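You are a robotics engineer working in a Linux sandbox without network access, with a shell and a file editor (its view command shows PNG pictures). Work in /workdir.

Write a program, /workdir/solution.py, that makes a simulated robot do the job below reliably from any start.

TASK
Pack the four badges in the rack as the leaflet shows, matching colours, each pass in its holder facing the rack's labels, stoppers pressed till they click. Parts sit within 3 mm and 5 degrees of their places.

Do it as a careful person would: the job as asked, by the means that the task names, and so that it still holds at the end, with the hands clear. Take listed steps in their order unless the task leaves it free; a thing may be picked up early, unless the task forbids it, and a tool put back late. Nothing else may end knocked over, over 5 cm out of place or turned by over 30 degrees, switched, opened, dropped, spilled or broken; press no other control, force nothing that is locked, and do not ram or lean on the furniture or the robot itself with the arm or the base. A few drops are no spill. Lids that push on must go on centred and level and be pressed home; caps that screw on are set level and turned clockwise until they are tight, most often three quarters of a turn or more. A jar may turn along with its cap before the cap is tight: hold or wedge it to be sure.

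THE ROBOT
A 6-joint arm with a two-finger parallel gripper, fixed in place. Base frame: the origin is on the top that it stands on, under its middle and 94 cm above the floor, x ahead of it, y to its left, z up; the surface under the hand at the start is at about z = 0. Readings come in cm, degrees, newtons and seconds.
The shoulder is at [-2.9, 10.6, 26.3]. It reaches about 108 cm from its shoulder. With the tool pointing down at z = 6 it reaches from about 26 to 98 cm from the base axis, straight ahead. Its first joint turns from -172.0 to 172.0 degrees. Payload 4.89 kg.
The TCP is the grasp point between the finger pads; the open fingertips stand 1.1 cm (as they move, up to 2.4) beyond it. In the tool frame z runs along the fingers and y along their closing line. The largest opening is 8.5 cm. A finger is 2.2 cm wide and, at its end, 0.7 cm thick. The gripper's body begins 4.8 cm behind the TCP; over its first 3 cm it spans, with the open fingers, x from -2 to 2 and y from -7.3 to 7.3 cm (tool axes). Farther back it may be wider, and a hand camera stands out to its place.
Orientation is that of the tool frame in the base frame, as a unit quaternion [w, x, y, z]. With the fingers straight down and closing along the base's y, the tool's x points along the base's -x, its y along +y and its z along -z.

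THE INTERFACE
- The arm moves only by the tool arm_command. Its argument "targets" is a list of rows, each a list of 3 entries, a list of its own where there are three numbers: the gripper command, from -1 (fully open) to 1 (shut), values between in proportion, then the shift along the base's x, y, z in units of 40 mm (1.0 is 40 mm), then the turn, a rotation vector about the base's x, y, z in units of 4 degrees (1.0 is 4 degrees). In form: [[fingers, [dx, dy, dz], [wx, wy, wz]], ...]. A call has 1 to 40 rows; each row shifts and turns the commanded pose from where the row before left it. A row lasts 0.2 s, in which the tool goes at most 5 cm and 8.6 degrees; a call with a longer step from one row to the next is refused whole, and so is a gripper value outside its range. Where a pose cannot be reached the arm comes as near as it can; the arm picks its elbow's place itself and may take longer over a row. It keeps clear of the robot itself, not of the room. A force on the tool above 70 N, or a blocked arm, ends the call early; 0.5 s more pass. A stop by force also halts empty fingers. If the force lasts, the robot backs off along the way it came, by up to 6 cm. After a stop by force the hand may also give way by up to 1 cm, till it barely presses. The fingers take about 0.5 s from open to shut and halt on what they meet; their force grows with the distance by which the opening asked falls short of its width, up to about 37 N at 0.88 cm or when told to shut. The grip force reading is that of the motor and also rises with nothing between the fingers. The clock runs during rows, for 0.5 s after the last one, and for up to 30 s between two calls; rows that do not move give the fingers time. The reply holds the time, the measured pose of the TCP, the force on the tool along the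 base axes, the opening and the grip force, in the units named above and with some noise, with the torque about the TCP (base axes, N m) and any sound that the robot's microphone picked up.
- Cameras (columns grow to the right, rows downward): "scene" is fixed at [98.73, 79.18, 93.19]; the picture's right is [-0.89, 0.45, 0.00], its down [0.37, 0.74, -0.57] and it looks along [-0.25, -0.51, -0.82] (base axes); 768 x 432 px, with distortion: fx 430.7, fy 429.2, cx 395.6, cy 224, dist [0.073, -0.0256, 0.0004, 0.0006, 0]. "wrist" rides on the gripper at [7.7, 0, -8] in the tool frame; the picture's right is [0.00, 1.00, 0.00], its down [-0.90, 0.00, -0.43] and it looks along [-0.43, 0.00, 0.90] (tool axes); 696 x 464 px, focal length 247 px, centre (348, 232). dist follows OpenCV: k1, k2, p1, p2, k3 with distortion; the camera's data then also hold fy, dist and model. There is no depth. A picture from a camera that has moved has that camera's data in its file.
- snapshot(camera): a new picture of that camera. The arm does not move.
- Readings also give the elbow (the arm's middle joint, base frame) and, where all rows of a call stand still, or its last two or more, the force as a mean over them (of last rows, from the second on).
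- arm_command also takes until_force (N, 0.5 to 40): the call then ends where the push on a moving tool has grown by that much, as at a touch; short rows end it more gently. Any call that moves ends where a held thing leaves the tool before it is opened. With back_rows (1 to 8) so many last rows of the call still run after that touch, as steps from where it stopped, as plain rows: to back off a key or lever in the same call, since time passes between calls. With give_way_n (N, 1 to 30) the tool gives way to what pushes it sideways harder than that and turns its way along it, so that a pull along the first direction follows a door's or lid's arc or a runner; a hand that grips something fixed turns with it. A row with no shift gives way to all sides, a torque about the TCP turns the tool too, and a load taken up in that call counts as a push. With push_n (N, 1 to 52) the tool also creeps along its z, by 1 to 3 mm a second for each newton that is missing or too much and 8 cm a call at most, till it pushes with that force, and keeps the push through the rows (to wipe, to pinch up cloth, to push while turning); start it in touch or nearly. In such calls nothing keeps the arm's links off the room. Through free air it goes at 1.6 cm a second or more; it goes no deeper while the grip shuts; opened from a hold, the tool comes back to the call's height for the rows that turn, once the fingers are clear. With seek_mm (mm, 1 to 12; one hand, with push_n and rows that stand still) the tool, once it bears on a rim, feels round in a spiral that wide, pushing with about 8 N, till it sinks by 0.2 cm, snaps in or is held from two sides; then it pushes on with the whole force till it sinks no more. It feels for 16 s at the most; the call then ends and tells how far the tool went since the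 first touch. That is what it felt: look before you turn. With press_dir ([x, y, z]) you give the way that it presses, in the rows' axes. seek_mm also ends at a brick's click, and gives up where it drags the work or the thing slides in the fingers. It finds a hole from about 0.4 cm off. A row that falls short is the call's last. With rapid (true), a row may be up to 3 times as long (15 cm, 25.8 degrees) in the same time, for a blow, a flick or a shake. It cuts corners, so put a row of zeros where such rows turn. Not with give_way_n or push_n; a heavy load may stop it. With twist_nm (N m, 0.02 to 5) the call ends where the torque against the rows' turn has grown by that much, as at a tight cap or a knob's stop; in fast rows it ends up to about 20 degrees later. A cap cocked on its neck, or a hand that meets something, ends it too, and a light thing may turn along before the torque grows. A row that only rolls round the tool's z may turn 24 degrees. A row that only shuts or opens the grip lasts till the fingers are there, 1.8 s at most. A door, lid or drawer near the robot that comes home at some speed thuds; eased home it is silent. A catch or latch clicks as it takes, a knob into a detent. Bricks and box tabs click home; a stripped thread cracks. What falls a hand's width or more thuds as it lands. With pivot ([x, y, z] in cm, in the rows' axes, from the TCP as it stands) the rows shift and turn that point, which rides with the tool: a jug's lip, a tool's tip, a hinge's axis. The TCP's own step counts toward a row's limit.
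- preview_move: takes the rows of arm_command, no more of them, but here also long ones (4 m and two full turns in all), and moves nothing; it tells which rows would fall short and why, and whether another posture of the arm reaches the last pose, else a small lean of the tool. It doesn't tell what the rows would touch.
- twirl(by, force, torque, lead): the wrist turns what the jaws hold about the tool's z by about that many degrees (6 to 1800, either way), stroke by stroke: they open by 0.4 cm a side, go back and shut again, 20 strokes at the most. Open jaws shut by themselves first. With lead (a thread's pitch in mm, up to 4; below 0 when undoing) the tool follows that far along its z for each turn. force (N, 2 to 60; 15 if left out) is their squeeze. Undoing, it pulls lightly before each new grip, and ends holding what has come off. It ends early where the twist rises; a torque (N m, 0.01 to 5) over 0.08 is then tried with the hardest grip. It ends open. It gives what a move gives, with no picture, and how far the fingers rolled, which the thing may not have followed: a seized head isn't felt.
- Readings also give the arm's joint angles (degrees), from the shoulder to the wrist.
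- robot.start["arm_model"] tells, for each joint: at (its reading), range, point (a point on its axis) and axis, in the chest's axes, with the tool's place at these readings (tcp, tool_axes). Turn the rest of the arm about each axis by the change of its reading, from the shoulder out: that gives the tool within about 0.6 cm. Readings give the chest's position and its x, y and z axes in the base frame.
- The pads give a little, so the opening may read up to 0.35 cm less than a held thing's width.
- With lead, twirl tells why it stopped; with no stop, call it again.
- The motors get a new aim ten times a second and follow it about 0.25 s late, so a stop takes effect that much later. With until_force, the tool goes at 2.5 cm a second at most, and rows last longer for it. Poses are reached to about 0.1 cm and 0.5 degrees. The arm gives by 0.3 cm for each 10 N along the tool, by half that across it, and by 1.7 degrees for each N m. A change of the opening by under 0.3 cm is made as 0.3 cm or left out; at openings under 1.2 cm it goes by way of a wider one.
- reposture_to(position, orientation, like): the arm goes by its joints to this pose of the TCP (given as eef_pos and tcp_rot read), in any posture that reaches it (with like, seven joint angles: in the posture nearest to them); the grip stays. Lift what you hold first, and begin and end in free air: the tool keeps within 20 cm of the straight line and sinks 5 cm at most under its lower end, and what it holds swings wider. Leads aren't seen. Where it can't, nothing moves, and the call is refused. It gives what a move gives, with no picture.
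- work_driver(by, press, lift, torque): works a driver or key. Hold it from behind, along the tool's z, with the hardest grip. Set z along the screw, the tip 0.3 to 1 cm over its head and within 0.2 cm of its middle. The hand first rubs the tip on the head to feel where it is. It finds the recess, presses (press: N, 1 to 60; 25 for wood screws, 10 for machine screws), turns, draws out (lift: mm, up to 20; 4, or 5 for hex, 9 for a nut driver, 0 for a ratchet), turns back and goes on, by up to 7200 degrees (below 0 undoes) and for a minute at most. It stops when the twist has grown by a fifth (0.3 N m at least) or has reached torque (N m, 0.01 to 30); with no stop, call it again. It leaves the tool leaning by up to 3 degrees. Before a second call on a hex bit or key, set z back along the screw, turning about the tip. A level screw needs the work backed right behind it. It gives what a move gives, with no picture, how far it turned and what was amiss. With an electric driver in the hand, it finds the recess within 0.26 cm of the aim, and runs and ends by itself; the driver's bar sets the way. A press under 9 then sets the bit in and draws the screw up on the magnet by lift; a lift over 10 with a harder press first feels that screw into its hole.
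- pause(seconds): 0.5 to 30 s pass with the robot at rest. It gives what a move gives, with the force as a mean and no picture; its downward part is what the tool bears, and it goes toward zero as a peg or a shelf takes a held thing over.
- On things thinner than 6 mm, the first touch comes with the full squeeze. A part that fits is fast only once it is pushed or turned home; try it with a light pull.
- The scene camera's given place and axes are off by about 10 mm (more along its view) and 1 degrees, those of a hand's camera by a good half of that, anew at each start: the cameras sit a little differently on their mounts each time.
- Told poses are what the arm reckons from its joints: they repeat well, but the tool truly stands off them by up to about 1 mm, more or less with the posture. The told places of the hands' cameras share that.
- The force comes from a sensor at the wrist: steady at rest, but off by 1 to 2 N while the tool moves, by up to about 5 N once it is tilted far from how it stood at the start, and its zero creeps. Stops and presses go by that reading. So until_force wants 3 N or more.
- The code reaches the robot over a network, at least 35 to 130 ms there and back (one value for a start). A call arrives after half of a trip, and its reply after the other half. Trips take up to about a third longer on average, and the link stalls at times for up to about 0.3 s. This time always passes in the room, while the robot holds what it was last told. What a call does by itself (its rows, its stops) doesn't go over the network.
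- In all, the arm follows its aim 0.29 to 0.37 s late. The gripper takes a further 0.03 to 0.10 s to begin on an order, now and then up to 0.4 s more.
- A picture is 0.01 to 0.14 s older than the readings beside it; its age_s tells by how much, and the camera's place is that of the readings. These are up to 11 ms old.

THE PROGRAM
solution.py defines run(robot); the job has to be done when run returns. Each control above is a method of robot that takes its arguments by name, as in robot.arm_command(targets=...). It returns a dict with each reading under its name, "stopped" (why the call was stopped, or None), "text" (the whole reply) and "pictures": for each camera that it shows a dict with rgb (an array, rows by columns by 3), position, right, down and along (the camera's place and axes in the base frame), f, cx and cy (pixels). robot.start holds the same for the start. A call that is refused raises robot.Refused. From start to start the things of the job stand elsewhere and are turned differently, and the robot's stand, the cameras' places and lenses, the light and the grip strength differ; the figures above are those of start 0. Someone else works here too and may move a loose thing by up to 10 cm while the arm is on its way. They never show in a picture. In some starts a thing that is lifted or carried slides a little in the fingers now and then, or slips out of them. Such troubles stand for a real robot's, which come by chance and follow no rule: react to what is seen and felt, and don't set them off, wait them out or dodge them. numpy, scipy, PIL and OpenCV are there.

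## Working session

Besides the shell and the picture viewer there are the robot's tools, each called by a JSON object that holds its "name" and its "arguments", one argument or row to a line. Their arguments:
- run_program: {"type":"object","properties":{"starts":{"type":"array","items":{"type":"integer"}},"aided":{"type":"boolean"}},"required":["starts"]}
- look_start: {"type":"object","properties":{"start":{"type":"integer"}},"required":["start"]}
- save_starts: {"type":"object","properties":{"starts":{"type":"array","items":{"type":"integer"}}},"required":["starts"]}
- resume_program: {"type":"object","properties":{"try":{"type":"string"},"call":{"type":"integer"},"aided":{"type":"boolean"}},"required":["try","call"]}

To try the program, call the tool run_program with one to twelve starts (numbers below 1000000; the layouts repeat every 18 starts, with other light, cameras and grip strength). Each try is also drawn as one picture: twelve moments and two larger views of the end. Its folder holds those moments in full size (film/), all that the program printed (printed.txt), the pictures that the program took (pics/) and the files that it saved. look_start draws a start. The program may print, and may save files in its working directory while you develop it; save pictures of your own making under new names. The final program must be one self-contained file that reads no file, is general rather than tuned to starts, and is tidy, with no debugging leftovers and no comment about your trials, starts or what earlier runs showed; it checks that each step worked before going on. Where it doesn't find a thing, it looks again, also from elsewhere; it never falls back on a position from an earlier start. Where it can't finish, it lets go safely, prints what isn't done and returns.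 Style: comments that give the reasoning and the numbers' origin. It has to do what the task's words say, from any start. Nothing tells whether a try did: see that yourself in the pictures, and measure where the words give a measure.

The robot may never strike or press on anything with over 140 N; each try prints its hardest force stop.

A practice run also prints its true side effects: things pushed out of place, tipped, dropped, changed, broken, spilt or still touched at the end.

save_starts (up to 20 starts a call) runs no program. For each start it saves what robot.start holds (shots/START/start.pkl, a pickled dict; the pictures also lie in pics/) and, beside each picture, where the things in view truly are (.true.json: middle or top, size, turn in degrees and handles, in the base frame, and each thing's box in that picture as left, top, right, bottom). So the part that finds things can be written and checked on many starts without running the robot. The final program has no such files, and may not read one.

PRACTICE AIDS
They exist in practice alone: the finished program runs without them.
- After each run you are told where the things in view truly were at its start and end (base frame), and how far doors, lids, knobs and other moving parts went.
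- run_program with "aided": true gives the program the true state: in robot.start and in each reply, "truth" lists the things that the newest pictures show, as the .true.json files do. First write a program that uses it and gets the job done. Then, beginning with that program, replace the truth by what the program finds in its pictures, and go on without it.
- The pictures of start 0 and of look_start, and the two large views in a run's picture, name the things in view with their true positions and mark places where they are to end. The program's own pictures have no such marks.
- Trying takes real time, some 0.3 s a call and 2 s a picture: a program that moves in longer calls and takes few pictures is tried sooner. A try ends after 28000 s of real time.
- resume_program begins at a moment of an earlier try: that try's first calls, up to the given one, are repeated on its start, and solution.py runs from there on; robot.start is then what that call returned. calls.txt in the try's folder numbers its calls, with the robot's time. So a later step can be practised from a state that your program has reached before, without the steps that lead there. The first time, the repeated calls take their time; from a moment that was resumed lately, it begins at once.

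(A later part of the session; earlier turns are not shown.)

{"name": "run_program", "arguments": {
  "starts": [220,221,222,223,224,225,226,227,228,229,230,236]
}}

```text
start 220: the program ran to its end; ended at 914 s after 392 calls; force stops 0; side effects: none; picture: runs/062_start220/film.png
truly, at the start (base frame, cm): clear badge sleeve middle [92.2, -14.4, 6.8], turned 157.0 degrees; orange lanyard bundle middle [15.7, -40.4, 6.2], turned 166.0 degrees; visitor pass middle [27.7, -32.0, 5.3], turned -180.0 degrees; clear badge sleeve middle [82.4, -10.2, 6.8], turned 157.0 degrees; black lanyard bundle middle [17.8, -32.2, 6.2], turned 166.0 degrees; staff pass middle [27.7, -38.0, 5.3], turned -180.0 degrees; clear badge sleeve middle [89.2, -21.4, 6.8], turned 157.0 degrees; blue lanyard bundle middle [6.4, -38.0, 6.2], turned 166.0 degrees; contractor pass middle [35.3, -32.0, 5.3], turned -180.0 degrees; clear badge sleeve middle [79.4, -17.2, 6.8], turned 157.0 degrees; green lanyard bundle middle [8.5, -29.8, 6.2], turned 166.0 degrees; press pass middle [35.3, -37.8, 5.3], turned -180.0 degrees; sleeve stopper middle [59.7, -36.2, 0.9], turned -20.0 degrees; sleeve stopper middle [85.1, -37.8, 0.9], turned 131.0 degrees; sleeve stopper middle [72.6, -34.6, 0.9], turned 36.0 degrees; sleeve stopper middle [48.8, -32.9, 0.9], turned -12.0 degrees
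truly, at the end (base frame, cm): clear badge sleeve middle [29.4, -19.9, 7.0], turned -180.0 degrees; orange lanyard bundle middle [60.6, -20.0, 6.7], turned -180.0 degrees; visitor pass middle [60.6, -20.0, 6.2], turned -180.0 degrees; clear badge sleeve middle [50.3, -19.9, 7.0], turned 180.0 degrees; black lanyard bundle middle [50.3, -20.0, 6.7], turned -180.0 degrees; staff pass middle [50.4, -20.0, 6.2], turned -180.0 degrees; clear badge sleeve middle [39.9, -19.9, 7.0], turned 180.0 degrees; blue lanyard bundle middle [39.8, -20.0, 6.7], turned -180.0 degrees; contractor pass middle [39.7, -19.9, 6.2], turned -180.0 degrees; clear badge sleeve middle [60.7, -19.9, 7.0], turned 180.0 degrees; green lanyard bundle middle [29.4, -20.0, 6.7], turned -180.0 degrees; press pass middle [29.4, -20.0, 6.2], turned 180.0 degrees; sleeve stopper middle [50.3, -19.9, 13.1], turned 0.0 degrees; sleeve stopper middle [29.4, -19.9, 13.1], turned -180.0 degrees; sleeve stopper middle [39.9, -19.9, 13.1], turned 0.0 degrees; sleeve stopper middle [60.7, -19.9, 13.1], turned 0.0 degrees
Setback: a part slipped out of the fingers
Setback: a part slipped out of the fingers
All four badges are packed.

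start 221: the program ran to its end; ended at 894 s after 369 calls; force stops 0; side effects: none; picture: runs/062_start221/film.png
truly, at the start (base frame, cm): clear badge sleeve middle [64.8, -58.4, 6.8], turned 70.0 degrees; orange lanyard bundle middle [98.3, 4.7, 6.2], turned 74.0 degrees; visitor pass middle [89.8, -3.8, 5.3], turned 64.0 degrees; clear badge sleeve middle [68.4, -48.5, 6.8], turned 70.0 degrees; black lanyard bundle middle [106.4, 2.4, 6.2], turned 74.0 degrees; staff pass middle [84.4, -1.2, 5.3], turned 64.0 degrees; clear badge sleeve middle [57.6, -55.8, 6.8], turned 70.0 degrees; blue lanyard bundle middle [100.9, 13.9, 6.2], turned 74.0 degrees; contractor pass middle [86.5, -10.6, 5.3], turned 64.0 degrees; clear badge sleeve middle [61.2, -45.9, 6.8], turned 70.0 degrees; green lanyard bundle middle [109.0, 11.7, 6.2], turned 74.0 degrees; press pass middle [81.3, -8.1, 5.3], turned 64.0 degrees; sleeve stopper middle [59.8, -17.9, 0.9], turned 83.0 degrees; sleeve stopper middle [44.9, -31.2, 0.9], turned 59.0 degrees; sleeve stopper middle [77.0, 1.1, 0.9], turned -122.0 degrees; sleeve stopper middle [72.6, -15.7, 0.9], turned -175.0 degrees
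truly, at the end (base frame, cm): clear badge sleeve middle [99.5, -13.8, 7.0], turned -135.0 degrees; orange lanyard bundle middle [77.5, -35.9, 6.7], turned 45.0 degrees; visitor pass middle [77.5, -35.9, 6.2], turned 45.0 degrees; clear badge sleeve middle [92.2, -21.1, 7.0], turned 45.0 degrees; black lanyard bundle middle [84.9, -28.5, 6.7], turned 45.0 degrees; staff pass middle [84.8, -28.5, 6.2], turned 45.0 degrees; clear badge sleeve middle [77.4, -35.9, 7.0], turned 45.0 degrees; blue lanyard bundle middle [92.2, -21.2, 6.7], turned 45.0 degrees; contractor pass middle [92.2, -21.1, 6.2], turned 45.0 degrees; clear badge sleeve middle [84.8, -28.5, 7.0], turned 45.0 degrees; green lanyard bundle middle [99.5, -13.8, 6.7], turned 45.0 degrees; press pass middle [99.5, -13.8, 6.2], turned 45.0 degrees; sleeve stopper middle [92.2, -21.1, 13.1], turned 45.0 degrees; sleeve stopper middle [77.4, -35.9, 13.1], turned 45.0 degrees; sleeve stopper middle [84.8, -28.5, 13.1], turned -135.0 degrees; sleeve stopper middle [99.5, -13.8, 13.1], turned -135.0 degrees
All four badges are packed.

start 222: the program ran to its end; ended at 828 s after 340 calls; force stops 0; side effects: none; picture: runs/062_start222/film.png
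truly, at the start (base frame, cm): clear badge sleeve middle [73.0, -14.2, 6.8], turned 90.0 degrees; orange lanyard bundle middle [66.4, 54.5, 6.2], turned 103.0 degrees; visitor pass middle [58.6, 38.8, 5.3], turned 54.0 degrees; clear badge sleeve middle [73.0, -3.6, 6.8], turned 90.0 degrees; black lanyard bundle middle [74.6, 56.4, 6.2], turned 103.0 degrees; staff pass middle [53.7, 42.3, 5.3], turned 54.0 degrees; clear badge sleeve middle [65.4, -14.2, 6.8], turned 90.0 degrees; blue lanyard bundle middle [64.3, 63.9, 6.2], turned 103.0 degrees; contractor pass middle [54.2, 32.6, 5.3], turned 54.0 degrees; clear badge sleeve middle [65.4, -3.6, 6.8], turned 90.0 degrees; green lanyard bundle middle [72.5, 65.8, 6.2], turned 103.0 degrees; press pass middle [49.5, 35.9, 5.3], turned 54.0 degrees; sleeve stopper middle [60.3, 22.1, 0.9], turned 128.0 degrees; sleeve stopper middle [54.3, -7.9, 0.9], turned 3.0 degrees; sleeve stopper middle [50.7, 4.8, 0.9], turned -92.0 degrees; sleeve stopper middle [90.0, -4.3, 0.9], turned 38.0 degrees
truly, at the end (base frame, cm): clear badge sleeve middle [75.1, 9.4, 7.0], turned 90.0 degrees; orange lanyard bundle middle [75.1, 9.3, 6.7], turned 90.0 degrees; visitor pass middle [75.1, 9.2, 6.2], turned 90.0 degrees; clear badge sleeve middle [75.2, 19.8, 7.0], turned 90.0 degrees; black lanyard bundle middle [75.1, 19.8, 6.7], turned 90.0 degrees; staff pass middle [75.1, 19.8, 6.2], turned 89.0 degrees; clear badge sleeve middle [75.2, 30.2, 7.0], turned 90.0 degrees; blue lanyard bundle middle [75.2, 30.3, 6.7], turned 90.0 degrees; contractor pass middle [75.2, 30.3, 6.2], turned 90.0 degrees; clear badge sleeve middle [75.1, 40.6, 7.0], turned 90.0 degrees; green lanyard bundle middle [75.1, 40.6, 6.7], turned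 90.0 degrees; press pass middle [75.2, 40.6, 6.2], turned 90.0 degrees; sleeve stopper middle [75.1, 40.6, 13.1], turned 90.0 degrees; sleeve stopper middle [75.2, 19.8, 13.1], turned 90.0 degrees; sleeve stopper middle [75.2, 30.2, 13.1], turned -90.0 degrees; sleeve stopper middle [75.1, 9.4, 13.1], turned 90.0 degrees
All four badges are packed.

start 223: the program ran to its end; ended at 982 s after 413 calls; force stops 0; side effects: none; picture: runs/062_start223/film.png
truly, at the start (base frame, cm): clear badge sleeve middle [100.0, 10.1, 6.8], turned 121.0 degrees; orange lanyard bundle middle [52.5, 66.6, 6.2], turned 130.0 degrees; visitor pass middle [47.7, 46.7, 5.3], turned 149.0 degrees; clear badge sleeve middle [94.5, 19.2, 6.8], turned 121.0 degrees; black lanyard bundle middle [59.0, 71.9, 6.2], turned 130.0 degrees; staff pass middle [44.6, 41.5, 5.3], turned 149.0 degrees; clear badge sleeve middle [93.5, 6.2, 6.8], turned 121.0 degrees; blue lanyard bundle middle [46.4, 74.0, 6.2], turned 130.0 degrees; contractor pass middle [54.2, 42.8, 5.3], turned 149.0 degrees; clear badge sleeve middle [88.0, 15.3, 6.8], turned 121.0 degrees; green lanyard bundle middle [52.8, 79.3, 6.2], turned 130.0 degrees; press pass middle [51.3, 37.9, 5.3], turned 149.0 degrees; sleeve stopper middle [67.7, 22.2, 0.9], turned 81.0 degrees; sleeve stopper middle [63.7, 31.2, 0.9], turned -84.0 degrees; sleeve stopper middle [78.9, 22.5, 0.9], turned -120.0 degrees; sleeve stopper middle [98.4, 42.3, 0.9], turned 50.0 degrees
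truly, at the end (base frame, cm): clear badge sleeve middle [63.3, 57.1, 7.0], turned 135.0 degrees; orange lanyard bundle middle [85.5, 34.9, 6.7], turned 135.0 degrees; visitor pass middle [85.5, 34.8, 6.2], turned 135.0 degrees; clear badge sleeve middle [70.7, 49.7, 7.0], turned 135.0 degrees; black lanyard bundle middle [78.0, 42.3, 6.7], turned 135.0 degrees; staff pass middle [78.0, 42.3, 6.2], turned 135.0 degrees; clear badge sleeve middle [78.1, 42.4, 7.0], turned 135.0 degrees; blue lanyard bundle middle [70.7, 49.6, 6.7], turned 136.0 degrees; clear badge sleeve middle [85.3, 35.1, 7.0], turned 135.0 degrees; green lanyard bundle middle [63.3, 57.0, 6.7], turned 135.0 degrees; press pass middle [63.3, 57.0, 6.2], turned 135.0 degrees; sleeve stopper middle [78.1, 42.4, 13.1], turned 135.0 degrees; sleeve stopper middle [85.3, 35.1, 13.1], turned -45.0 degrees; sleeve stopper middle [70.7, 49.7, 13.1], turned -45.0 degrees; sleeve stopper middle [63.3, 57.1, 13.1], turned -45.0 degrees; badge packing rack middle [74.3, 46.0, 2.0], turned 135.0 degrees
Setback: a stopper is not where it was
Setback: a part slipped out of the fingers
All four badges are packed.

start 224: the program ran to its end; ended at 849 s after 342 calls; force stops 0; side effects: none; picture: runs/062_start224/film.png
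truly, at the start (base frame, cm): clear badge sleeve middle [78.0, -22.3, 6.8], turned 84.0 degrees; orange lanyard bundle middle [67.3, 50.5, 6.2], turned 77.0 degrees; visitor pass middle [74.5, 36.1, 5.3], turned 99.0 degrees; clear badge sleeve middle [79.1, -11.7, 6.8], turned 84.0 degrees; black lanyard bundle middle [75.5, 48.6, 6.2], turned 77.0 degrees; staff pass middle [68.6, 35.2, 5.3], turned 99.0 degrees; clear badge sleeve middle [70.4, -21.5, 6.8], turned 84.0 degrees; blue lanyard bundle middle [69.5, 59.9, 6.2], turned 77.0 degrees; contractor pass middle [75.7, 28.6, 5.3], turned 99.0 degrees; clear badge sleeve middle [71.5, -11.0, 6.8], turned 84.0 degrees; green lanyard bundle middle [77.7, 58.0, 6.2], turned 77.0 degrees; press pass middle [70.0, 27.7, 5.3], turned 99.0 degrees; sleeve stopper middle [61.1, 4.5, 0.9], turned 159.0 degrees; sleeve stopper middle [62.7, -5.2, 0.9], turned -111.0 degrees; sleeve stopper middle [91.4, -19.4, 0.9], turned 81.0 degrees; sleeve stopper middle [60.3, 19.3, 0.9], turned 74.0 degrees
truly, at the end (base frame, cm): clear badge sleeve middle [85.2, 4.4, 7.0], turned 90.0 degrees; orange lanyard bundle middle [85.1, 4.4, 6.7], turned 90.0 degrees; visitor pass middle [85.1, 4.4, 6.2], turned 90.0 degrees; clear badge sleeve middle [85.1, 14.8, 7.0], turned 90.0 degrees; black lanyard bundle middle [85.1, 14.7, 6.7], turned 90.0 degrees; staff pass middle [85.1, 14.8, 6.2], turned 90.0 degrees; clear badge sleeve middle [85.2, 25.2, 7.0], turned 90.0 degrees; blue lanyard bundle middle [85.2, 25.1, 6.7], turned 90.0 degrees; contractor pass middle [85.2, 25.1, 6.2], turned 90.0 degrees; clear badge sleeve middle [85.2, 35.6, 7.0], turned 90.0 degrees; green lanyard bundle middle [85.1, 35.6, 6.7], turned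 90.0 degrees; press pass middle [85.0, 35.5, 6.2], turned 90.0 degrees; sleeve stopper middle [85.1, 14.8, 13.1], turned 90.0 degrees; sleeve stopper middle [85.2, 25.2, 13.1], turned -90.0 degrees; sleeve stopper middle [85.2, 4.4, 13.1], turned 90.0 degrees; sleeve stopper middle [85.2, 35.6, 13.1], turned 90.0 degrees
All four badges are packed.

start 225: the program ran to its end; ended at 1301 s after 484 calls; force stops 0; side effects: none; picture: runs/062_start225/film.png
truly, at the start (base frame, cm): clear badge sleeve middle [58.1, -57.8, 6.8], turned 64.0 degrees; orange lanyard bundle middle [100.7, -2.1, 6.2], turned 63.0 degrees; visitor pass middle [87.0, -4.7, 5.3], turned 35.0 degrees; clear badge sleeve middle [62.8, -48.3, 6.8], turned 64.0 degrees; black lanyard bundle middle [108.2, -5.9, 6.2], turned 63.0 degrees; staff pass middle [83.5, 0.3, 5.3], turned 35.0 degrees; clear badge sleeve middle [51.3, -54.4, 6.8], turned 64.0 degrees; blue lanyard bundle middle [105.0, 6.5, 6.2], turned 63.0 degrees; contractor pass middle [80.7, -9.0, 5.3], turned 35.0 degrees; clear badge sleeve middle [56.0, -44.9, 6.8], turned 64.0 degrees; green lanyard bundle middle [112.5, 2.7, 6.2], turned 63.0 degrees; press pass middle [77.4, -4.3, 5.3], turned 35.0 degrees; sleeve stopper middle [75.6, 2.5, 0.9], turned -151.0 degrees; sleeve stopper middle [55.4, -22.2, 0.9], turned -83.0 degrees; sleeve stopper middle [47.0, -30.6, 0.9], turned -162.0 degrees; sleeve stopper middle [60.1, -10.1, 0.9], turned -22.0 degrees
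truly, at the end (base frame, cm): clear badge sleeve middle [70.3, -35.8, 7.0], turned 45.0 degrees; orange lanyard bundle middle [70.3, -35.9, 6.7], turned 45.0 degrees; visitor pass middle [70.3, -35.9, 6.2], turned 45.0 degrees; clear badge sleeve middle [77.8, -28.5, 7.0], turned 45.0 degrees; black lanyard bundle middle [77.8, -28.6, 6.7], turned 45.0 degrees; staff pass middle [77.7, -28.5, 6.2], turned 45.0 degrees; clear badge sleeve middle [85.1, -21.2, 7.0], turned 45.0 degrees; blue lanyard bundle middle [85.2, -21.1, 6.7], turned 45.0 degrees; contractor pass middle [85.2, -21.0, 6.2], turned 45.0 degrees; clear badge sleeve middle [92.5, -13.8, 7.0], turned 45.0 degrees; green lanyard bundle middle [92.4, -13.9, 6.7], turned 45.0 degrees; press pass middle [92.4, -13.9, 6.2], turned 45.0 degrees; sleeve stopper middle [70.3, -35.8, 13.1], turned -135.0 degrees; sleeve stopper middle [77.8, -28.5, 13.1], turned -135.0 degrees; sleeve stopper middle [92.5, -13.8, 13.1], turned -135.0 degrees; sleeve stopper middle [85.1, -21.2, 13.1], turned 45.0 degrees
Setback: a part slipped out of the fingers
All four badges are packed.

start 226: the program ran to its end; ended at 834 s after 342 calls; force stops 0; side effects: none; picture: runs/062_start226/film.png
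truly, at the start (base frame, cm): clear badge sleeve middle [69.7, -20.5, 6.8], turned 85.0 degrees; orange lanyard bundle middle [69.2, 54.2, 6.2], turned 55.0 degrees; visitor pass middle [58.8, 37.6, 5.3], turned 126.0 degrees; clear badge sleeve middle [70.7, -10.0, 6.8], turned 85.0 degrees; black lanyard bundle middle [76.1, 49.4, 6.2], turned 55.0 degrees; staff pass middle [53.9, 34.1, 5.3], turned 126.0 degrees; clear badge sleeve middle [62.1, -19.8, 6.8], turned 85.0 degrees; blue lanyard bundle middle [74.7, 62.1, 6.2], turned 55.0 degrees; contractor pass middle [63.2, 31.4, 5.3], turned 126.0 degrees; clear badge sleeve middle [63.1, -9.3, 6.8], turned 85.0 degrees; green lanyard bundle middle [81.6, 57.2, 6.2], turned 55.0 degrees; press pass middle [58.6, 28.1, 5.3], turned 126.0 degrees; sleeve stopper middle [58.3, 17.2, 0.9], turned 161.0 degrees; sleeve stopper middle [71.0, 15.2, 0.9], turned -171.0 degrees; sleeve stopper middle [54.2, -1.2, 0.9], turned -114.0 degrees; sleeve stopper middle [64.8, 1.7, 0.9], turned 129.0 degrees
truly, at the end (base frame, cm): clear badge sleeve middle [80.1, 14.8, 7.0], turned 90.0 degrees; orange lanyard bundle middle [80.2, 4.4, 6.7], turned 90.0 degrees; clear badge sleeve middle [80.1, 4.4, 7.0], turned 90.0 degrees; black lanyard bundle middle [80.1, 14.9, 6.7], turned 90.0 degrees; staff pass middle [80.1, 15.0, 6.2], turned 90.0 degrees; clear badge sleeve middle [80.1, 25.2, 7.0], turned 90.0 degrees; blue lanyard bundle middle [80.1, 25.3, 6.7], turned 90.0 degrees; clear badge sleeve middle [80.1, 35.6, 7.0], turned 90.0 degrees; sleeve stopper middle [80.1, 25.2, 13.1], turned 90.0 degrees; sleeve stopper middle [80.1, 35.6, 13.1], turned -90.0 degrees; sleeve stopper middle [80.1, 4.4, 13.1], turned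 -90.0 degrees; sleeve stopper middle [80.1, 14.8, 13.1], turned 90.0 degrees; badge packing rack middle [80.1, 20.0, 2.0], turned 90.0 degrees; sleeve stand middle [66.4, -14.9, 1.4], turned 85.0 degrees
All four badges are packed.

start 227: the program ran to its end; ended at 814 s after 344 calls; force stops 0; side effects: none; picture: runs/062_start227/film.png
truly, at the start (base frame, cm): clear badge sleeve middle [47.0, -78.1, 6.8], turned 83.0 degrees; orange lanyard bundle middle [88.0, -11.7, 6.2], turned 14.0 degrees; visitor pass middle [82.3, -26.9, 5.3], turned 44.0 degrees; clear badge sleeve middle [48.2, -67.5, 6.8], turned 83.0 degrees; black lanyard bundle middle [90.0, -19.9, 6.2], turned 14.0 degrees; staff pass middle [78.1, -22.6, 5.3], turned 44.0 degrees; clear badge sleeve middle [39.4, -77.1, 6.8], turned 83.0 degrees; blue lanyard bundle middle [97.3, -9.4, 6.2], turned 14.0 degrees; contractor pass middle [76.9, -32.3, 5.3], turned 44.0 degrees; clear badge sleeve middle [40.7, -66.6, 6.8], turned 83.0 degrees; green lanyard bundle middle [99.4, -17.6, 6.2], turned 14.0 degrees; press pass middle [72.9, -28.1, 5.3], turned 44.0 degrees; sleeve stopper middle [67.7, -19.3, 0.9], turned -88.0 degrees; sleeve stopper middle [63.0, -31.5, 0.9], turned -54.0 degrees; sleeve stopper middle [57.5, -36.5, 0.9], turned -31.0 degrees; sleeve stopper middle [51.7, -47.7, 0.9], turned 120.0 degrees
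truly, at the end (base frame, cm): clear badge sleeve middle [70.7, -49.7, 7.0], turned 45.0 degrees; orange lanyard bundle middle [63.2, -57.1, 6.7], turned 45.0 degrees; clear badge sleeve middle [77.9, -42.3, 7.0], turned 45.0 degrees; black lanyard bundle middle [70.7, -49.7, 6.7], turned 45.0 degrees; clear badge sleeve middle [63.3, -57.1, 7.0], turned 45.0 degrees; blue lanyard bundle middle [77.9, -42.3, 6.7], turned 45.0 degrees; clear badge sleeve middle [85.4, -35.0, 7.0], turned 45.0 degrees; green lanyard bundle middle [85.3, -35.1, 6.7], turned 45.0 degrees; sleeve stopper middle [63.3, -57.1, 13.1], turned -135.0 degrees; sleeve stopper middle [85.4, -35.0, 13.1], turned -135.0 degrees; sleeve stopper middle [77.9, -42.3, 13.1], turned 45.0 degrees; sleeve stopper middle [70.7, -49.7, 13.1], turned 45.0 degrees; badge packing rack middle [74.3, -46.0, 2.0], turned 45.0 degrees; sleeve stand middle [43.8, -72.3, 1.4], turned 83.0 degrees; pass stand middle [77.6, -27.5, 1.6], turned 44.0 degrees
All four badges are packed.

start 228: the program ran to its end; ended at 864 s after 352 calls; force stops 0; side effects: none; picture: runs/062_start228/film.png
truly, at the start (base frame, cm): clear badge sleeve middle [46.9, -1.6, 6.8], turned 83.0 degrees; orange lanyard bundle middle [41.0, 73.2, 6.2], turned 118.0 degrees; visitor pass middle [26.6, 61.5, 5.3], turned 99.0 degrees; clear badge sleeve middle [48.2, 8.9, 6.8], turned 83.0 degrees; black lanyard bundle middle [48.4, 77.2, 6.2], turned 118.0 degrees; staff pass middle [20.6, 60.6, 5.3], turned 99.0 degrees; clear badge sleeve middle [39.4, -0.7, 6.8], turned 83.0 degrees; blue lanyard bundle middle [36.4, 81.7, 6.2], turned 118.0 degrees; contractor pass middle [27.7, 54.0, 5.3], turned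 99.0 degrees; clear badge sleeve middle [40.6, 9.8, 6.8], turned 83.0 degrees; green lanyard bundle middle [43.8, 85.7, 6.2], turned 118.0 degrees; press pass middle [22.0, 53.1, 5.3], turned 99.0 degrees; sleeve stopper middle [28.2, 41.1, 0.9], turned 153.0 degrees; sleeve stopper middle [28.5, 32.4, 0.9], turned -18.0 degrees; sleeve stopper middle [22.2, 12.4, 0.9], turned 31.0 degrees; sleeve stopper middle [12.1, 43.8, 0.9], turned 40.0 degrees
truly, at the end (base frame, cm): clear badge sleeve middle [40.2, 39.8, 7.0], turned 90.0 degrees; orange lanyard bundle middle [40.2, 29.5, 6.7], turned 90.0 degrees; visitor pass middle [40.2, 29.4, 6.2], turned 90.0 degrees; clear badge sleeve middle [40.2, 29.4, 7.0], turned 90.0 degrees; black lanyard bundle middle [40.2, 39.8, 6.7], turned 90.0 degrees; staff pass middle [40.2, 39.8, 6.2], turned 89.0 degrees; clear badge sleeve middle [40.2, 60.7, 7.0], turned 90.0 degrees; blue lanyard bundle middle [40.2, 50.2, 6.7], turned 89.0 degrees; contractor pass middle [40.2, 50.1, 6.2], turned 89.0 degrees; clear badge sleeve middle [40.2, 50.3, 7.0], turned 90.0 degrees; green lanyard bundle middle [40.1, 60.6, 6.7], turned 90.0 degrees; press pass middle [40.1, 60.6, 6.2], turned 90.0 degrees; sleeve stopper middle [40.2, 60.7, 13.1], turned 90.0 degrees; sleeve stopper middle [40.2, 50.3, 13.1], turned -90.0 degrees; sleeve stopper middle [40.2, 29.4, 13.1], turned 90.0 degrees; sleeve stopper middle [40.2, 39.8, 13.1], turned 90.0 degrees
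All four badges are packed.

start 229: the program ran to its end; ended at 884 s after 362 calls; force stops 0; side effects: none; picture: runs/062_start229/film.png
truly, at the start (base frame, cm): clear badge sleeve middle [70.5, -12.7, 6.8], turned 74.0 degrees; orange lanyard bundle middle [74.7, 60.3, 6.2], turned 82.0 degrees; visitor pass middle [77.0, 40.5, 5.3], turned 72.0 degrees; clear badge sleeve middle [73.4, -2.5, 6.8], turned 74.0 degrees; black lanyard bundle middle [83.1, 59.1, 6.2], turned 82.0 degrees; staff pass middle [71.3, 42.3, 5.3], turned 72.0 degrees; clear badge sleeve middle [63.2, -10.7, 6.8], turned 74.0 degrees; blue lanyard bundle middle [76.1, 69.8, 6.2], turned 82.0 degrees; contractor pass middle [74.7, 33.3, 5.3], turned 72.0 degrees; clear badge sleeve middle [66.1, -0.5, 6.8], turned 74.0 degrees; green lanyard bundle middle [84.4, 68.6, 6.2], turned 82.0 degrees; press pass middle [69.3, 35.0, 5.3], turned 72.0 degrees; sleeve stopper middle [59.2, 39.7, 0.9], turned 4.0 degrees; sleeve stopper middle [94.6, -5.3, 0.9], turned -93.0 degrees; sleeve stopper middle [72.7, 20.3, 0.9], turned 13.0 degrees; sleeve stopper middle [60.1, 10.9, 0.9], turned -90.0 degrees
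truly, at the end (base frame, cm): clear badge sleeve middle [85.1, 24.9, 7.0], turned 90.0 degrees; orange lanyard bundle middle [85.1, 14.4, 6.7], turned 90.0 degrees; visitor pass middle [85.1, 14.4, 6.2], turned 90.0 degrees; clear badge sleeve middle [85.1, 45.6, 7.0], turned 90.0 degrees; black lanyard bundle middle [85.0, 24.8, 6.7], turned 90.0 degrees; staff pass middle [85.0, 24.8, 6.2], turned 90.0 degrees; clear badge sleeve middle [85.2, 35.2, 7.0], turned 90.0 degrees; blue lanyard bundle middle [85.1, 35.2, 6.7], turned 90.0 degrees; contractor pass middle [85.1, 35.3, 6.2], turned 90.0 degrees; clear badge sleeve middle [85.1, 14.4, 7.0], turned 90.0 degrees; green lanyard bundle middle [85.1, 45.5, 6.7], turned 90.0 degrees; press pass middle [85.2, 45.4, 6.2], turned 90.0 degrees; sleeve stopper middle [85.2, 35.2, 13.1], turned -90.0 degrees; sleeve stopper middle [85.1, 14.4, 13.1], turned -90.0 degrees; sleeve stopper middle [85.1, 45.6, 13.1], turned 90.0 degrees; sleeve stopper middle [85.1, 24.9, 13.1], turned -90.0 degrees
All four badges are packed.

start 230: the program ran to its end; ended at 862 s after 357 calls; force stops 0; side effects: none; picture: runs/062_start230/film.png
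truly, at the start (base frame, cm): clear badge sleeve middle [93.0, 7.1, 6.8], turned 134.0 degrees; orange lanyard bundle middle [28.3, 48.5, 6.2], turned 98.0 degrees; visitor pass middle [49.6, 38.0, 5.3], turned 120.0 degrees; clear badge sleeve middle [85.6, 14.7, 6.8], turned 134.0 degrees; black lanyard bundle middle [36.6, 49.6, 6.2], turned 98.0 degrees; staff pass middle [44.5, 34.9, 5.3], turned 120.0 degrees; clear badge sleeve middle [87.5, 1.8, 6.8], turned 134.0 degrees; blue lanyard bundle middle [26.9, 58.0, 6.2], turned 98.0 degrees; contractor pass middle [53.5, 31.4, 5.3], turned 120.0 degrees; clear badge sleeve middle [80.1, 9.4, 6.8], turned 134.0 degrees; green lanyard bundle middle [35.2, 59.2, 6.2], turned 98.0 degrees; press pass middle [48.5, 28.5, 5.3], turned 120.0 degrees; sleeve stopper middle [102.3, 19.9, 0.9], turned 169.0 degrees; sleeve stopper middle [71.5, 18.6, 0.9], turned 174.0 degrees; sleeve stopper middle [65.0, 26.4, 0.9], turned 132.0 degrees; sleeve stopper middle [74.2, 0.1, 0.9], turned -38.0 degrees
truly, at the end (base frame, cm): clear badge sleeve middle [56.3, 50.0, 7.0], turned 135.0 degrees; clear badge sleeve middle [71.0, 35.3, 7.0], turned 135.0 degrees; clear badge sleeve middle [63.6, 42.6, 7.0], turned 135.0 degrees; blue lanyard bundle middle [63.7, 42.6, 6.7], turned 135.0 degrees; clear badge sleeve middle [78.3, 27.9, 7.0], turned 135.0 degrees; green lanyard bundle middle [56.3, 49.9, 6.7], turned 135.0 degrees; sleeve stopper middle [56.3, 50.0, 13.1], turned -45.0 degrees; sleeve stopper middle [78.3, 27.9, 13.1], turned 135.0 degrees; sleeve stopper middle [71.0, 35.3, 13.1], turned 135.0 degrees; sleeve stopper middle [63.6, 42.6, 13.1], turned -45.0 degrees; badge packing rack middle [67.2, 39.0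, 2.0], turned 135.0 degrees; pass stand middle [49.1, 33.2, 1.6], turned 121.0 degrees; holder stand middle [31.8, 53.8, 1.4], turned 98.0 degrees
All four badges are packed.

start 236: the program ran to its end; ended at 1291 s after 534 calls; force stops 0; side effects: none; picture: runs/062_start236/film.png
truly, at the start (base frame, cm): clear badge sleeve middle [103.5, 6.9, 6.8], turned 115.0 degrees; orange lanyard bundle middle [52.4, 59.1, 6.2], turned 155.0 degrees; visitor pass middle [59.7, 40.2, 5.3], turned 135.0 degrees; clear badge sleeve middle [99.1, 16.5, 6.8], turned 115.0 degrees; black lanyard bundle middle [56.0, 66.7, 6.2], turned 155.0 degrees; staff pass middle [55.5, 35.9, 5.3], turned 135.0 degrees; clear badge sleeve middle [96.7, 3.7, 6.8], turned 115.0 degrees; blue lanyard bundle middle [43.7, 63.3, 6.2], turned 155.0 degrees; contractor pass middle [65.1, 34.9, 5.3], turned 135.0 degrees; clear badge sleeve middle [92.2, 13.3, 6.8], turned 115.0 degrees; green lanyard bundle middle [47.4, 70.8, 6.2], turned 155.0 degrees; press pass middle [61.1, 30.7, 5.3], turned 135.0 degrees; sleeve stopper middle [73.4, 12.1, 0.9], turned -94.0 degrees; sleeve stopper middle [79.2, 2.3, 0.9], turned 41.0 degrees; sleeve stopper middle [68.9, 25.9, 0.9], turned -173.0 degrees; sleeve stopper middle [60.9, 17.9, 0.9], turned -20.0 degrees
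truly, at the end (base frame, cm): clear badge sleeve middle [63.3, 49.9, 7.0], turned 135.0 degrees; orange lanyard bundle middle [85.3, 27.9, 6.7], turned 135.0 degrees; visitor pass middle [85.3, 27.9, 6.2], turned 134.0 degrees; clear badge sleeve middle [70.6, 42.7, 7.0], turned 135.0 degrees; black lanyard bundle middle [78.0, 35.2, 6.7], turned 135.0 degrees; staff pass middle [78.0, 35.3, 6.2], turned 135.0 degrees; clear badge sleeve middle [78.0, 35.3, 7.0], turned 135.0 degrees; blue lanyard bundle middle [70.5, 42.7, 6.7], turned 135.0 degrees; contractor pass middle [71.5, 34.5, 0.8], turned 41.0 degrees; clear badge sleeve middle [85.4, 27.9, 7.0], turned 134.0 degrees; green lanyard bundle middle [63.3, 49.9, 6.7], turned 135.0 degrees; press pass middle [63.3, 50.0, 6.2], turned 135.0 degrees; sleeve stopper middle [73.4, 12.1, 0.9], turned -94.0 degrees; sleeve stopper middle [79.2, 2.3, 0.9], turned 41.0 degrees; sleeve stopper middle [68.9, 25.9, 0.9], turned -173.0 degrees; sleeve stopper middle [60.9, 17.9, 0.9], turned -20.0 degrees
Setback: a part slipped out of the fingers
Setback: a part slipped out of the fingers
Setback: a part slipped out of the fingers
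Setback: the grip read 0.0 cm
Setback: the grip read 0.0 cm
Setback: the grip read 0.0 cm
Setback: the grip read 0.0 cm
Stopped: too many tries at one part
Not done: badge 1 of 4 lacks its stopper
Not done: badge 2 of 4 lacks its stopper
Not done: badge 3 of 4 lacks its pass, stopper
Not done: badge 4 of 4 lacks its stopper
```

View /workdir/runs/062_start236/film.png

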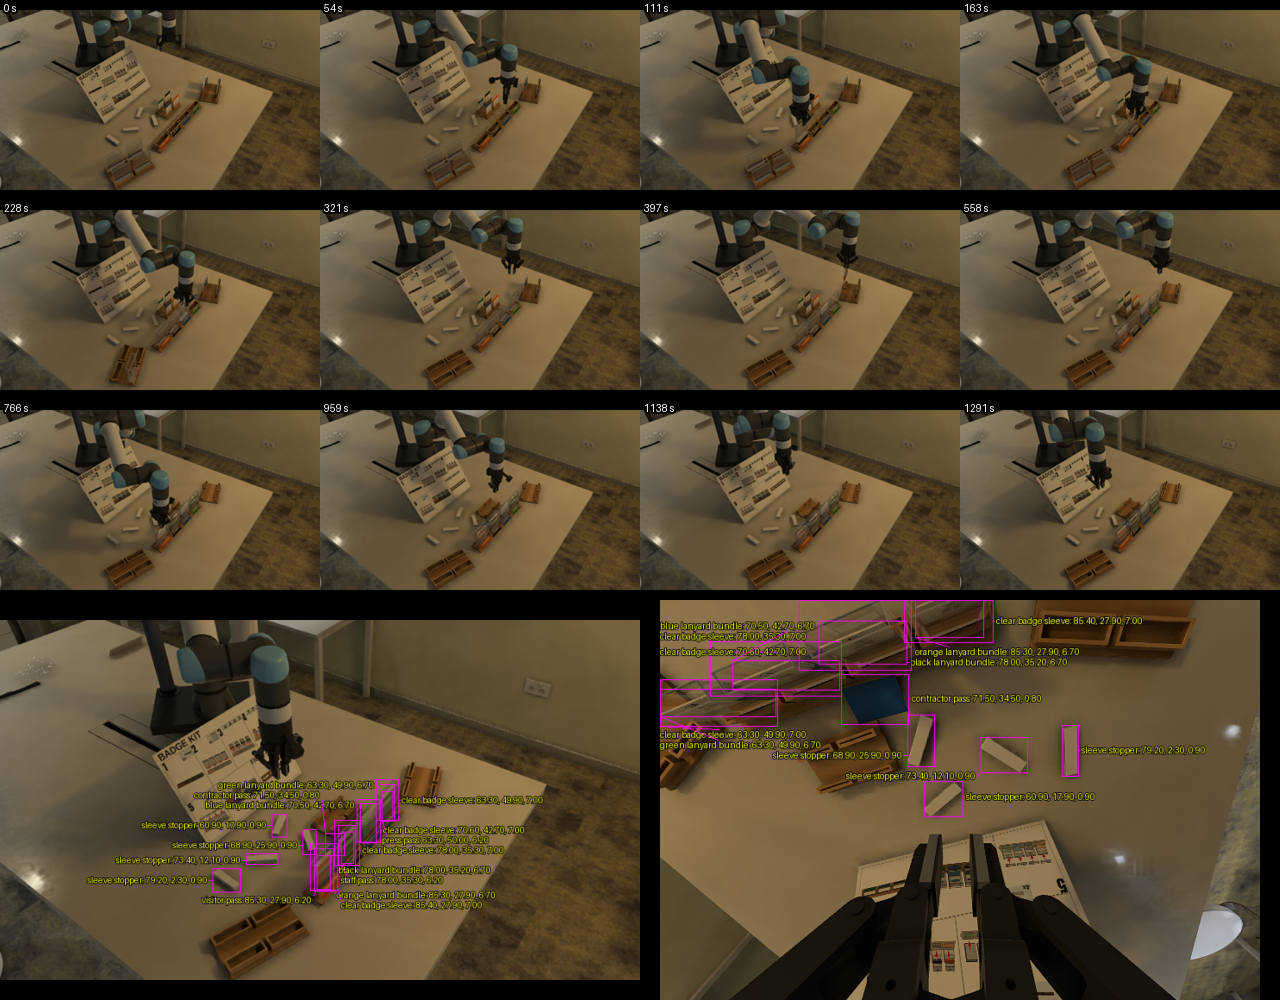

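```bash
cd /workdir; sed -n '/def put_back/,/def set_down/p' src/g_pack.py; cat src/dd_fallen.py
```

```text
    def put_back(self):
        """Sets down what the hand holds where it came from."""
        with contextlib.suppress(Lost):
            if self.arm.held:
                log('! put back')  #DBG
                pose, hold = self.origin
                self.arm.travel(raised(pose @ self.grasp, 8), self.kit.room())
                self.arm.straight(raised(pose @ self.grasp, -0.4), step=0.3, until_force=4)
                self.let_go(hold)

    def look_for(self, stray):
        """Finds a part that the hand has just lost or set down."""
        _HELD[:] = []; log('! lost', self.arm.pose[:3, 3], [(t['name'][:12], t['centre'], t['tilt']) for t in _TRUTH[0] or [] if t['tilt'] > 4])  #DBG
        spot = self.arm.pose[:3, 3]
        self.arm.rise(np.clip(22 - spot[2], 0, 8))
        if stray not in self.kit.strays:
            self.kit.strays.append(stray)
        self.kit.track_down(stray, spot)

    def pack_stray(self, stray):
        """Takes a fallen part to the rack, or first stands it up.  Returns False if no grip serves."""
        kit, kind, stray.fresh = self.kit, stray.kind, False
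        pockets = [k for k in range(4) if kit.packed[k] == STEPS.index(kind) and stray.colour in (None, kit.labels[k])]

        def plan(pose):
            return self.plan(kind, pose, stray, pockets, 55)

        if kind is STOPPER and stray.pose[2, 2] > 0.98 and stray.pose[2, 3] < 0.3:     # it lies as the others do
            kit.strays.remove(stray)
            kit.stoppers.append(flat(*stray.pose[:2, 3], yaw_of(stray.pose)))
            return True
        # A pass that slants more than the hand can is gripped askew, by well under the pads' angle of friction.
        top = shift(z=kind.hold.top - kind.hold.depth / 2)
        for askew in (0, 10, -10, 20, -20, 30, -30) if kind is PASS else (0,):
            pose = stray.pose @ top @ turn(x=askew) @ inv(top)
            if chosen := plan(pose):
                break
        else:
            return self.stand_up(stray, plan)
        grasp, k, turned = chosen
        log('== take stray', kind.name, 'askew', askew, 'pocket', k, 'lean', np.degrees(np.arccos(-grasp[2, 2])))  #DBG
        with self.minding(stray):
            self.take_stray(stray, pose, grasp, kind.hold, 0.12, askew)
            self.install(kind, k, turned)
        return True

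    def take_stray(self, stray, pose, grasp, hold, slack, askew=False):
        self.hover(pose, grasp, hold)
        self.take(pose, grasp, hold, slack, askew)
        self.kit.strays.remove(stray)
        self.lift(stray.kind)

    def berths(self, stray, plan):
        """Places to stand a fallen part up in, from which plan(pose) finds a grip on its top."""
        kit = self.kit
        if stray.kind not in MARKS:
            places = list(filter(plan, itertools.islice(kit.handy_places(stray, 5, 2), 64)))
            if stray.kind is SLEEVE:
                return places
            # Let go within 40 degrees of upright, a stopper settles on its plug.
            return [laid(place, angle) for angle in (0, 12, -12, 25, -25) for place in places]
        # A flat part stands in the gap between two slots of the sleeves' empty stand, and leans either way.
        kit.study(SLEEVE)
        gaps = [kit.stands[SLEEVE].pose @ shift(0, y, 1.0) @ turn(z=side) for y in (0, -3.8, 3.8) for side in (-90, 90)]
        ways = [(place, [lean for lean in (-20, 20) if plan(place @ turn(x=lean))]) for place in gaps]
        # Where only one way will do, it is set down with a bias to that side.
        return [place @ turn(x=0.3 * sum(leans)) for count in (2, 1) for place, leans in ways if len(leans) == count]

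    def beds(self, stray):
        """Places to lay a fallen part down in the open: on either face, or on a side unless it is flat."""
        half_x, half_y, height = stray.kind.size
        for place in itertools.islice(self.kit.handy_places(stray, 4, height / 2), 400):
            if stray.kind is STOPPER:
                yield from (laid(place, angle) for angle in (90, -90, 105, -105))
            for rest in {SLEEVE: (0, 180, 90, 270), BUNDLE: (0, 180)}.get(stray.kind, ()):
                yield place @ shift(0, height / 2, half_x if rest % 180 else half_y) @ turn(x=90) @ turn(z=rest)

    def stand_up(self, stray, plan):
        """Stands a fallen part up; if no grip serves for that, lays it where one does.  Returns whether it could."""
        def serves(pose, grasp, hold):
            tool = pose @ grasp
            # Down at a stopper's height, a hand that leans by over 50 degrees meets the table.
            return ((stray.kind is not STOPPER or tool[2, 2] < -0.64)
                    and room.admits([tool, above(tool, 2), above(tool, 4.5), raised(tool, 9)], hold.opening, 0.05))

        def moves(places):
            return ((place, pick) for place in places for pick in picks if serves(place, *pick))

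        room = self.kit.room(stray)
        grips = grasps_by_ends() if stray.kind is STOPPER else list(grasps_fallen(stray.kind))
        picks = [grip for grip in grips if serves(stray.pose, *grip)]
        log('! picks', len(picks))  #DBG
        if not picks:
            return stray.kind is not PASS and self.drag(stray, lambda pose: any(serves(pose, *grip) for grip in grips))
        berths = self.berths(stray, plan)
        room = self.kit.room(stray)
        berth, pick = next(moves(berths), (None, None))
        if not pick:
            onward = [grip for grip in grips if any(serves(place, *grip) for place in berths)]
            log('! onward', len(berths), len(onward))  #DBG
            beds = (bed for bed in self.beds(stray) if any(serves(bed, *grip) for grip in onward))
            berth, pick = next(moves(beds), (None, None))
        if not pick:
            return False
        log('== stand up', stray.kind.name, berth[:3, 3], berth[2, 2], 'grasp', pick[0][:3, 3], 'lean', np.degrees(np.arccos(-pick[0][2, 2])))  #DBG
        with self.minding(stray):
            self.take_stray(stray, stray.pose, *pick, 0.5)
            self.set_down(berth)
            _TAG[0] = 'set down'; self.arm.look(); tcheck('set', stray.kind.name, self.arm.pose @ inv(self.grasp), stray.kind.size[2])  #DBG
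            self.let_go(pick[1])
        stray.pose = berth
        self.look_for(stray)
        return True

    def drag(self, stray, good):
        """Draws a hemmed-in part, under the shut fingertips, the shortest free way to where good(pose) holds.

        Returns whether it did.  Pressed with 8 N, a part follows them to within a tenth of the way.
        """
        arm, kit, kind, pose = self.arm, self.kit, stray.kind, stray.pose
        room, body = kit.room(stray), apply(pose, filled([kind.body], 0.7)).clip((-np.inf, -np.inf, 0.5))
        # A bundle rests on its lanyard, which is below its middle.
        spots = apply(pose, [(x, 0, 4.25 if kind is BUNDLE else kind.size[2] / 2) for x in (0, -2, 2)])
        tools = [tool for lean in (0, 15, 30) for spot in spots for tool in pokes(spot + kind.size[1] * UP, lean)
                 if body[:, 2].max() < 5 and room.admits([tool, raised(tool, 5)], 0)]
        for length, bearing in itertools.product((3, 5, 8, 12) if tools else (), range(0, 360, 20)):
            strokes = [shift(*apply(turn(z=bearing), (t, 0, 0))) for t in range(length + 1)]
            gaps = [room.distance(apply(stroke, body)).min() for stroke in strokes]
            if (min(gaps) < min(0.45, gaps[0] - 0.1) or not kit.on_table(apply(strokes[-1], spots))
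                    or not all(good(stroke @ pose) for stroke in strokes[-2:])):
                continue
            for tool in tools:
                if room.admits([stroke @ tool for stroke in strokes] + [raised(strokes[-1] @ tool, 5)], 0):
                    log('== drag', kind.name, length, bearing, 'lean', np.degrees(np.arccos(-tool[2, 2])))  #DBG
                    with self.minding(stray):
                        arm.grip(0)
                        arm.travel(raised(tool, 5), kit.room())
                        arm.straight(raised(tool, -0.8), step=0.2, until_force=4)
                        if gap(arm.pose, tool)[0] > 0.6:
                            raise Trouble(f"the fingertips did not come down on the {kind.name}")
                        arm.follow([], rest=4, push_n=8, press_dir=[0, 0, -1])
                        arm.straight(strokes[-1] @ arm.aim, step=0.3, push_n=8, press_dir=[0, 0, -1])
                    stray.pose = strokes[-1] @ pose
                    self.look_for(stray)
                    return True
        return False

    def set_down(self, berth):

# ------------------------------------------------------------------- seeing a fallen part

def on_edges(views, points, tangents):
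    """How well each point, of rows of them, lies on an edge along its tangent in all views: up to 1."""
    total = count = 0
    for view in views:
        uv = view.project(points)
        way = unit(view.project(points + 0.1 * tangents) - uv) @ (1, -1j)
        total = total - (sample(view.edges, uv) @ (1, 1j) * way ** 2).real
        count = count + sample(view.free, uv)
    return total / np.maximum(count, 2.5)       # two views can agree by chance


def slid_sleeve(view, pose):
    """The pose of a held sleeve if the view shows that it has slid from the given one, else None.

    The camera looks into its mouth and sees both rim and floor; the flat parts it sees only edge-on.
    """
    grip = shift(z=10)
    poses = np.array([pose @ shift(x, 0, z) @ grip @ turn(y=tilt) @ inv(grip) for x, z, tilt in itertools.product(
        np.arange(-1, 1.1, 0.1), np.arange(-2, 0.9, 0.2), np.arange(-14, 14.1, 0.7))])
    turns, across = poses[:, :3, :3].swapaxes(1, 2), np.abs(SLEEVE_ENDS.tangents[:, 1]) > 0.7
    scores = on_edges([view], SLEEVE_ENDS.points[across] @ turns + poses[:, None, :3, 3],
                      SLEEVE_ENDS.tangents[across] @ turns).mean(1)
    fits = [Fit([view], SLEEVE_ENDS, guess, (0.3, 0.05, 0.3, 0.5, 2, 0.5), (2, 2))
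            for guess in [pose, *poses[np.argsort(-scores)[:10]]]]
    # The rack's edges show through it, so another pose has to match one more of its four short edges.
    fit = max(fits, key=lambda fit: fit.support + 0.25 * (fit is fits[0]))
    # The fit is good to 0.25 cm sideways, 0.5 cm in height and 1.5 degrees.  A sleeve that has
    # only sunk by less than 1 cm goes in as it is, and it can't move out of the pads' plane.
    move, spin = step_between(np.eye(4), inv(pose) @ fit.pose)
    log('in hand', move, spin, round(fit.support, 2))  #DBG
    if fit.support > 0.8 and (abs(move[0]) > 0.4 or abs(move[2]) > 1 or abs(spin[1]) > 2):
        return pose @ shift(move[0], 0, move[2]) @ turn(y=spin[1])
    return None


def straight_edges(view, things):
    """The rays to both ends of each straight edge in a view, less the edges of the known things."""
    grey = np.uint8(np.clip(view.image.mean(2) * 15, 0, 255))
    lines = cv2.createLineSegmentDetector(quant=0.7).detect(grey)[0].reshape(-1, 2, 2)
    lines = lines[(np.linalg.norm(lines[:, 0] - lines[:, 1], axis=1) > 12) & sample(view.free, lines).all(1)]
    rays = np.dstack([(lines - view.centre) / view.f, np.ones((len(lines), 2))]) @ view.camera[:3, :3].T
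    eye = view.camera[:3, 3]
    for pose, blocks in things:
        normal = unit(np.cross(rays[:, 0], rays[:, 1]))
        known = ~view.in_sight(eye + 150 * rays.mean(1), [(pose, np.add(blocks, [[-0.5], [0.5]]))])
        known &= np.abs(normal @ pose[:3, :3]).min(1) < 0.04
        if len(blocks) > 4:             # the rack and the stands are modelled edge for edge
            corners = unit(apply(pose, [corners_of(*b) for b in blocks]) - eye)
            known &= ((np.abs(corners @ normal.T) < 0.008).sum(1) > 1).any(0)
        rays = rays[~known]
    return rays


def distinct(rows, scores, room, spare, count):
    """Indices of the best rows of points that lie mostly clear of the known things, and apart."""
    kept = []
    for k in np.argsort(-scores):
        if (len(kept) < count and (room.distance(rows[k]) > spare).mean() > 0.6
                and all(np.linalg.norm((rows[k] - rows[other]).mean(0)) > 0.6 for other in kept)):
            kept.append(k)
    return kept


def loose_edges(views, things, centre, radius):
    """The ends, in space, of edges that many views agree on and that belong to no known thing."""
    found = [np.zeros((0, 2, 3))]
    seen = [(view.camera[:3, 3], straight_edges(view, things)) for view in views]
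    for (eye, rays), (other_eye, others) in itertools.permutations(seen, 2):
        # Each edge in one view is cut with the plane of each edge in the other.
        normal = unit(np.cross(others[:, 0], others[:, 1]))
        slant = np.einsum("aek,bk->abe", rays, normal) + 1e-12
        ends = eye + rays[:, None] * ((normal @ (other_eye - eye))[:, None] / slant)[..., None]
        middle, length = ends.mean(2), np.linalg.norm(ends[:, :, 0] - ends[:, :, 1], axis=2)
        overlap = np.einsum("abek,bk->abe", np.cross(others, (middle - other_eye)[:, :, None]), normal) * (1, -1) > 0
        sound = overlap & (np.abs(slant) > 0.1) & (ends[..., 2] > 0) & (ends[..., 2] < 15)
        found.append(ends[sound.all(2) & (length > 2.5) & (length < 12.5)
                          & (np.linalg.norm(middle - centre, axis=2) < radius)])
    ends = np.concatenate(found)[:30000]        # the most rows that OpenCV samples at once
    if not len(ends):
        return ends
    rows, way = np.linspace(ends[:, 0], ends[:, 1], 12, axis=1)[:, 1:-1], ends[:, 1:] - ends[:, :1]
    scores = on_edges(views, rows, unit(way)).mean(1) * np.linalg.norm(way, axis=(1, 2)) ** 0.25
    return ends[distinct(rows, scores, Room(things), 0.1, 40)]


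def guess_fallen(views, kind, things, centre, radius):
    """Likely poses of a part: it is laid against each loose edge and swung round it."""
    half_x, half_y, height = (3.5, 0, BUNDLE.size[2]) if kind is BUNDLE else kind.size
    end = upended(kind) if kind is STOPPER else np.eye(4)       # a stopper is as wide as that only at its top
    swings = np.array([turn(x=angle) @ corner @ end for angle in range(0, 360, 8)
                       for corner in (shift(half_x, half_y), shift(half_x, -half_y), turn(y=90) @ shift(half_x))])
    edges = loose_edges(views, things, centre, radius)
    poses = np.reshape([pose_of(a, [b - a, np.cross(UP, b - a), np.cross(b - a, np.cross(UP, b - a))]) @ swings
                        for a, b in [*edges, *edges[:, ::-1]]], (-1, 4, 4))
    if not len(poses):
        return []
    shape = Shape(face_outline(half_x, 0, 0, height)) if kind is BUNDLE else FALLEN[kind]
    turns, along = poses[:, :3, :3].swapaxes(1, 2), np.abs(shape.tangents[::2, 0]) > 0.7
    rows = shape.points[::2] @ turns + poses[:, None, :3, 3]
    hits = on_edges(views, rows, shape.tangents[::2] @ turns)
    resting = np.abs(rows[..., 2].min(1) - 2) < 2.5     # on the table, a stand or the rack's walls
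    scores = (hits[:, along].mean(1) + hits[:, ~along].mean(1)) * resting
    return [pose @ way for pose in poses[distinct(rows, scores, Room(things), -0.2, 25)]
            for way in (np.eye(4), upended(kind))]


def upended(kind):
    return shift(z=kind.size[2]) @ turn(y=180)


def resting_stopper(views, pose, hiders):
    """A stopper's edges are faint and alike, so a free fit may have it rolled the wrong way.  This
    gives the way of resting on the table that fits best, unless the free fit is clearly better."""
    level, shape = flat(*apply(pose, (0, 0, 0.85))[:2], yaw_of(pose)), FALLEN[STOPPER]
    fits = [Fit(views, shape, laid(level, angle), (0.3, 0.3, 0.3, 0, 3, 3), (4, 3, 2, 2), hiders)
            for angle in STOPPER_RESTS]
    best = max(fits, key=lambda fit: fit.support * (abs(lowest(STOPPER, fit.pose)) < 0.25))
    return best.pose if best.support > 0.85 * Fit(views, shape, pose, hiders=hiders).support else pose


def fit_fallen(views, kind, guesses, room, hiders, likeness):
    """(merit, pose) of the best fit in all six freedoms.  A fit loses merit for what is hidden
    of it, for reaching into other things or hanging in the air, and by likeness(pose), 0 to 1."""
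    shape, middle = FALLEN[kind], shift(z=kind.size[2] / 2)
    core = patch(kind.size[0] - 0.5, 0, 0.5, kind.size[2] - 0.5)[::3, ::3].reshape(-1, 3)

    def judged(guess):
        fit = Fit(views, shape, guess, (1, 1, 1, 10, 10, 10), (4, 3, 2, 2), hiders)
        shown = sum(len(match.points) for match in fit.matches) / len(views) / len(shape.points)
        outer, inner = (room.distance(apply(fit.pose, points)) for points in (shape.points, core))
        rests = (outer > -0.15).mean() * (inner > -0.15).mean() * (outer.min() < 0.6)
        return fit.support * np.sqrt(shown) * rests * likeness(fit.pose), fit.pose

    fits = [judged(guess) for guess in guesses]
    # Edges side by side trap a fit, so the best ones start again from a little way off.
    for nudges in np.random.default_rng(0).normal(0, (0.25,) * 3 + (4,) * 3, (2, 5, 6)):
        fits += [judged(pose @ middle @ shift(*nudge[:3]) @ turn(*nudge[3:]) @ inv(middle))
                 for _, pose in sorted(fits, key=lambda fit: -fit[0])[:4] for nudge in nudges]
    return max(fits, key=lambda fit: fit[0], default=(0, None))
```

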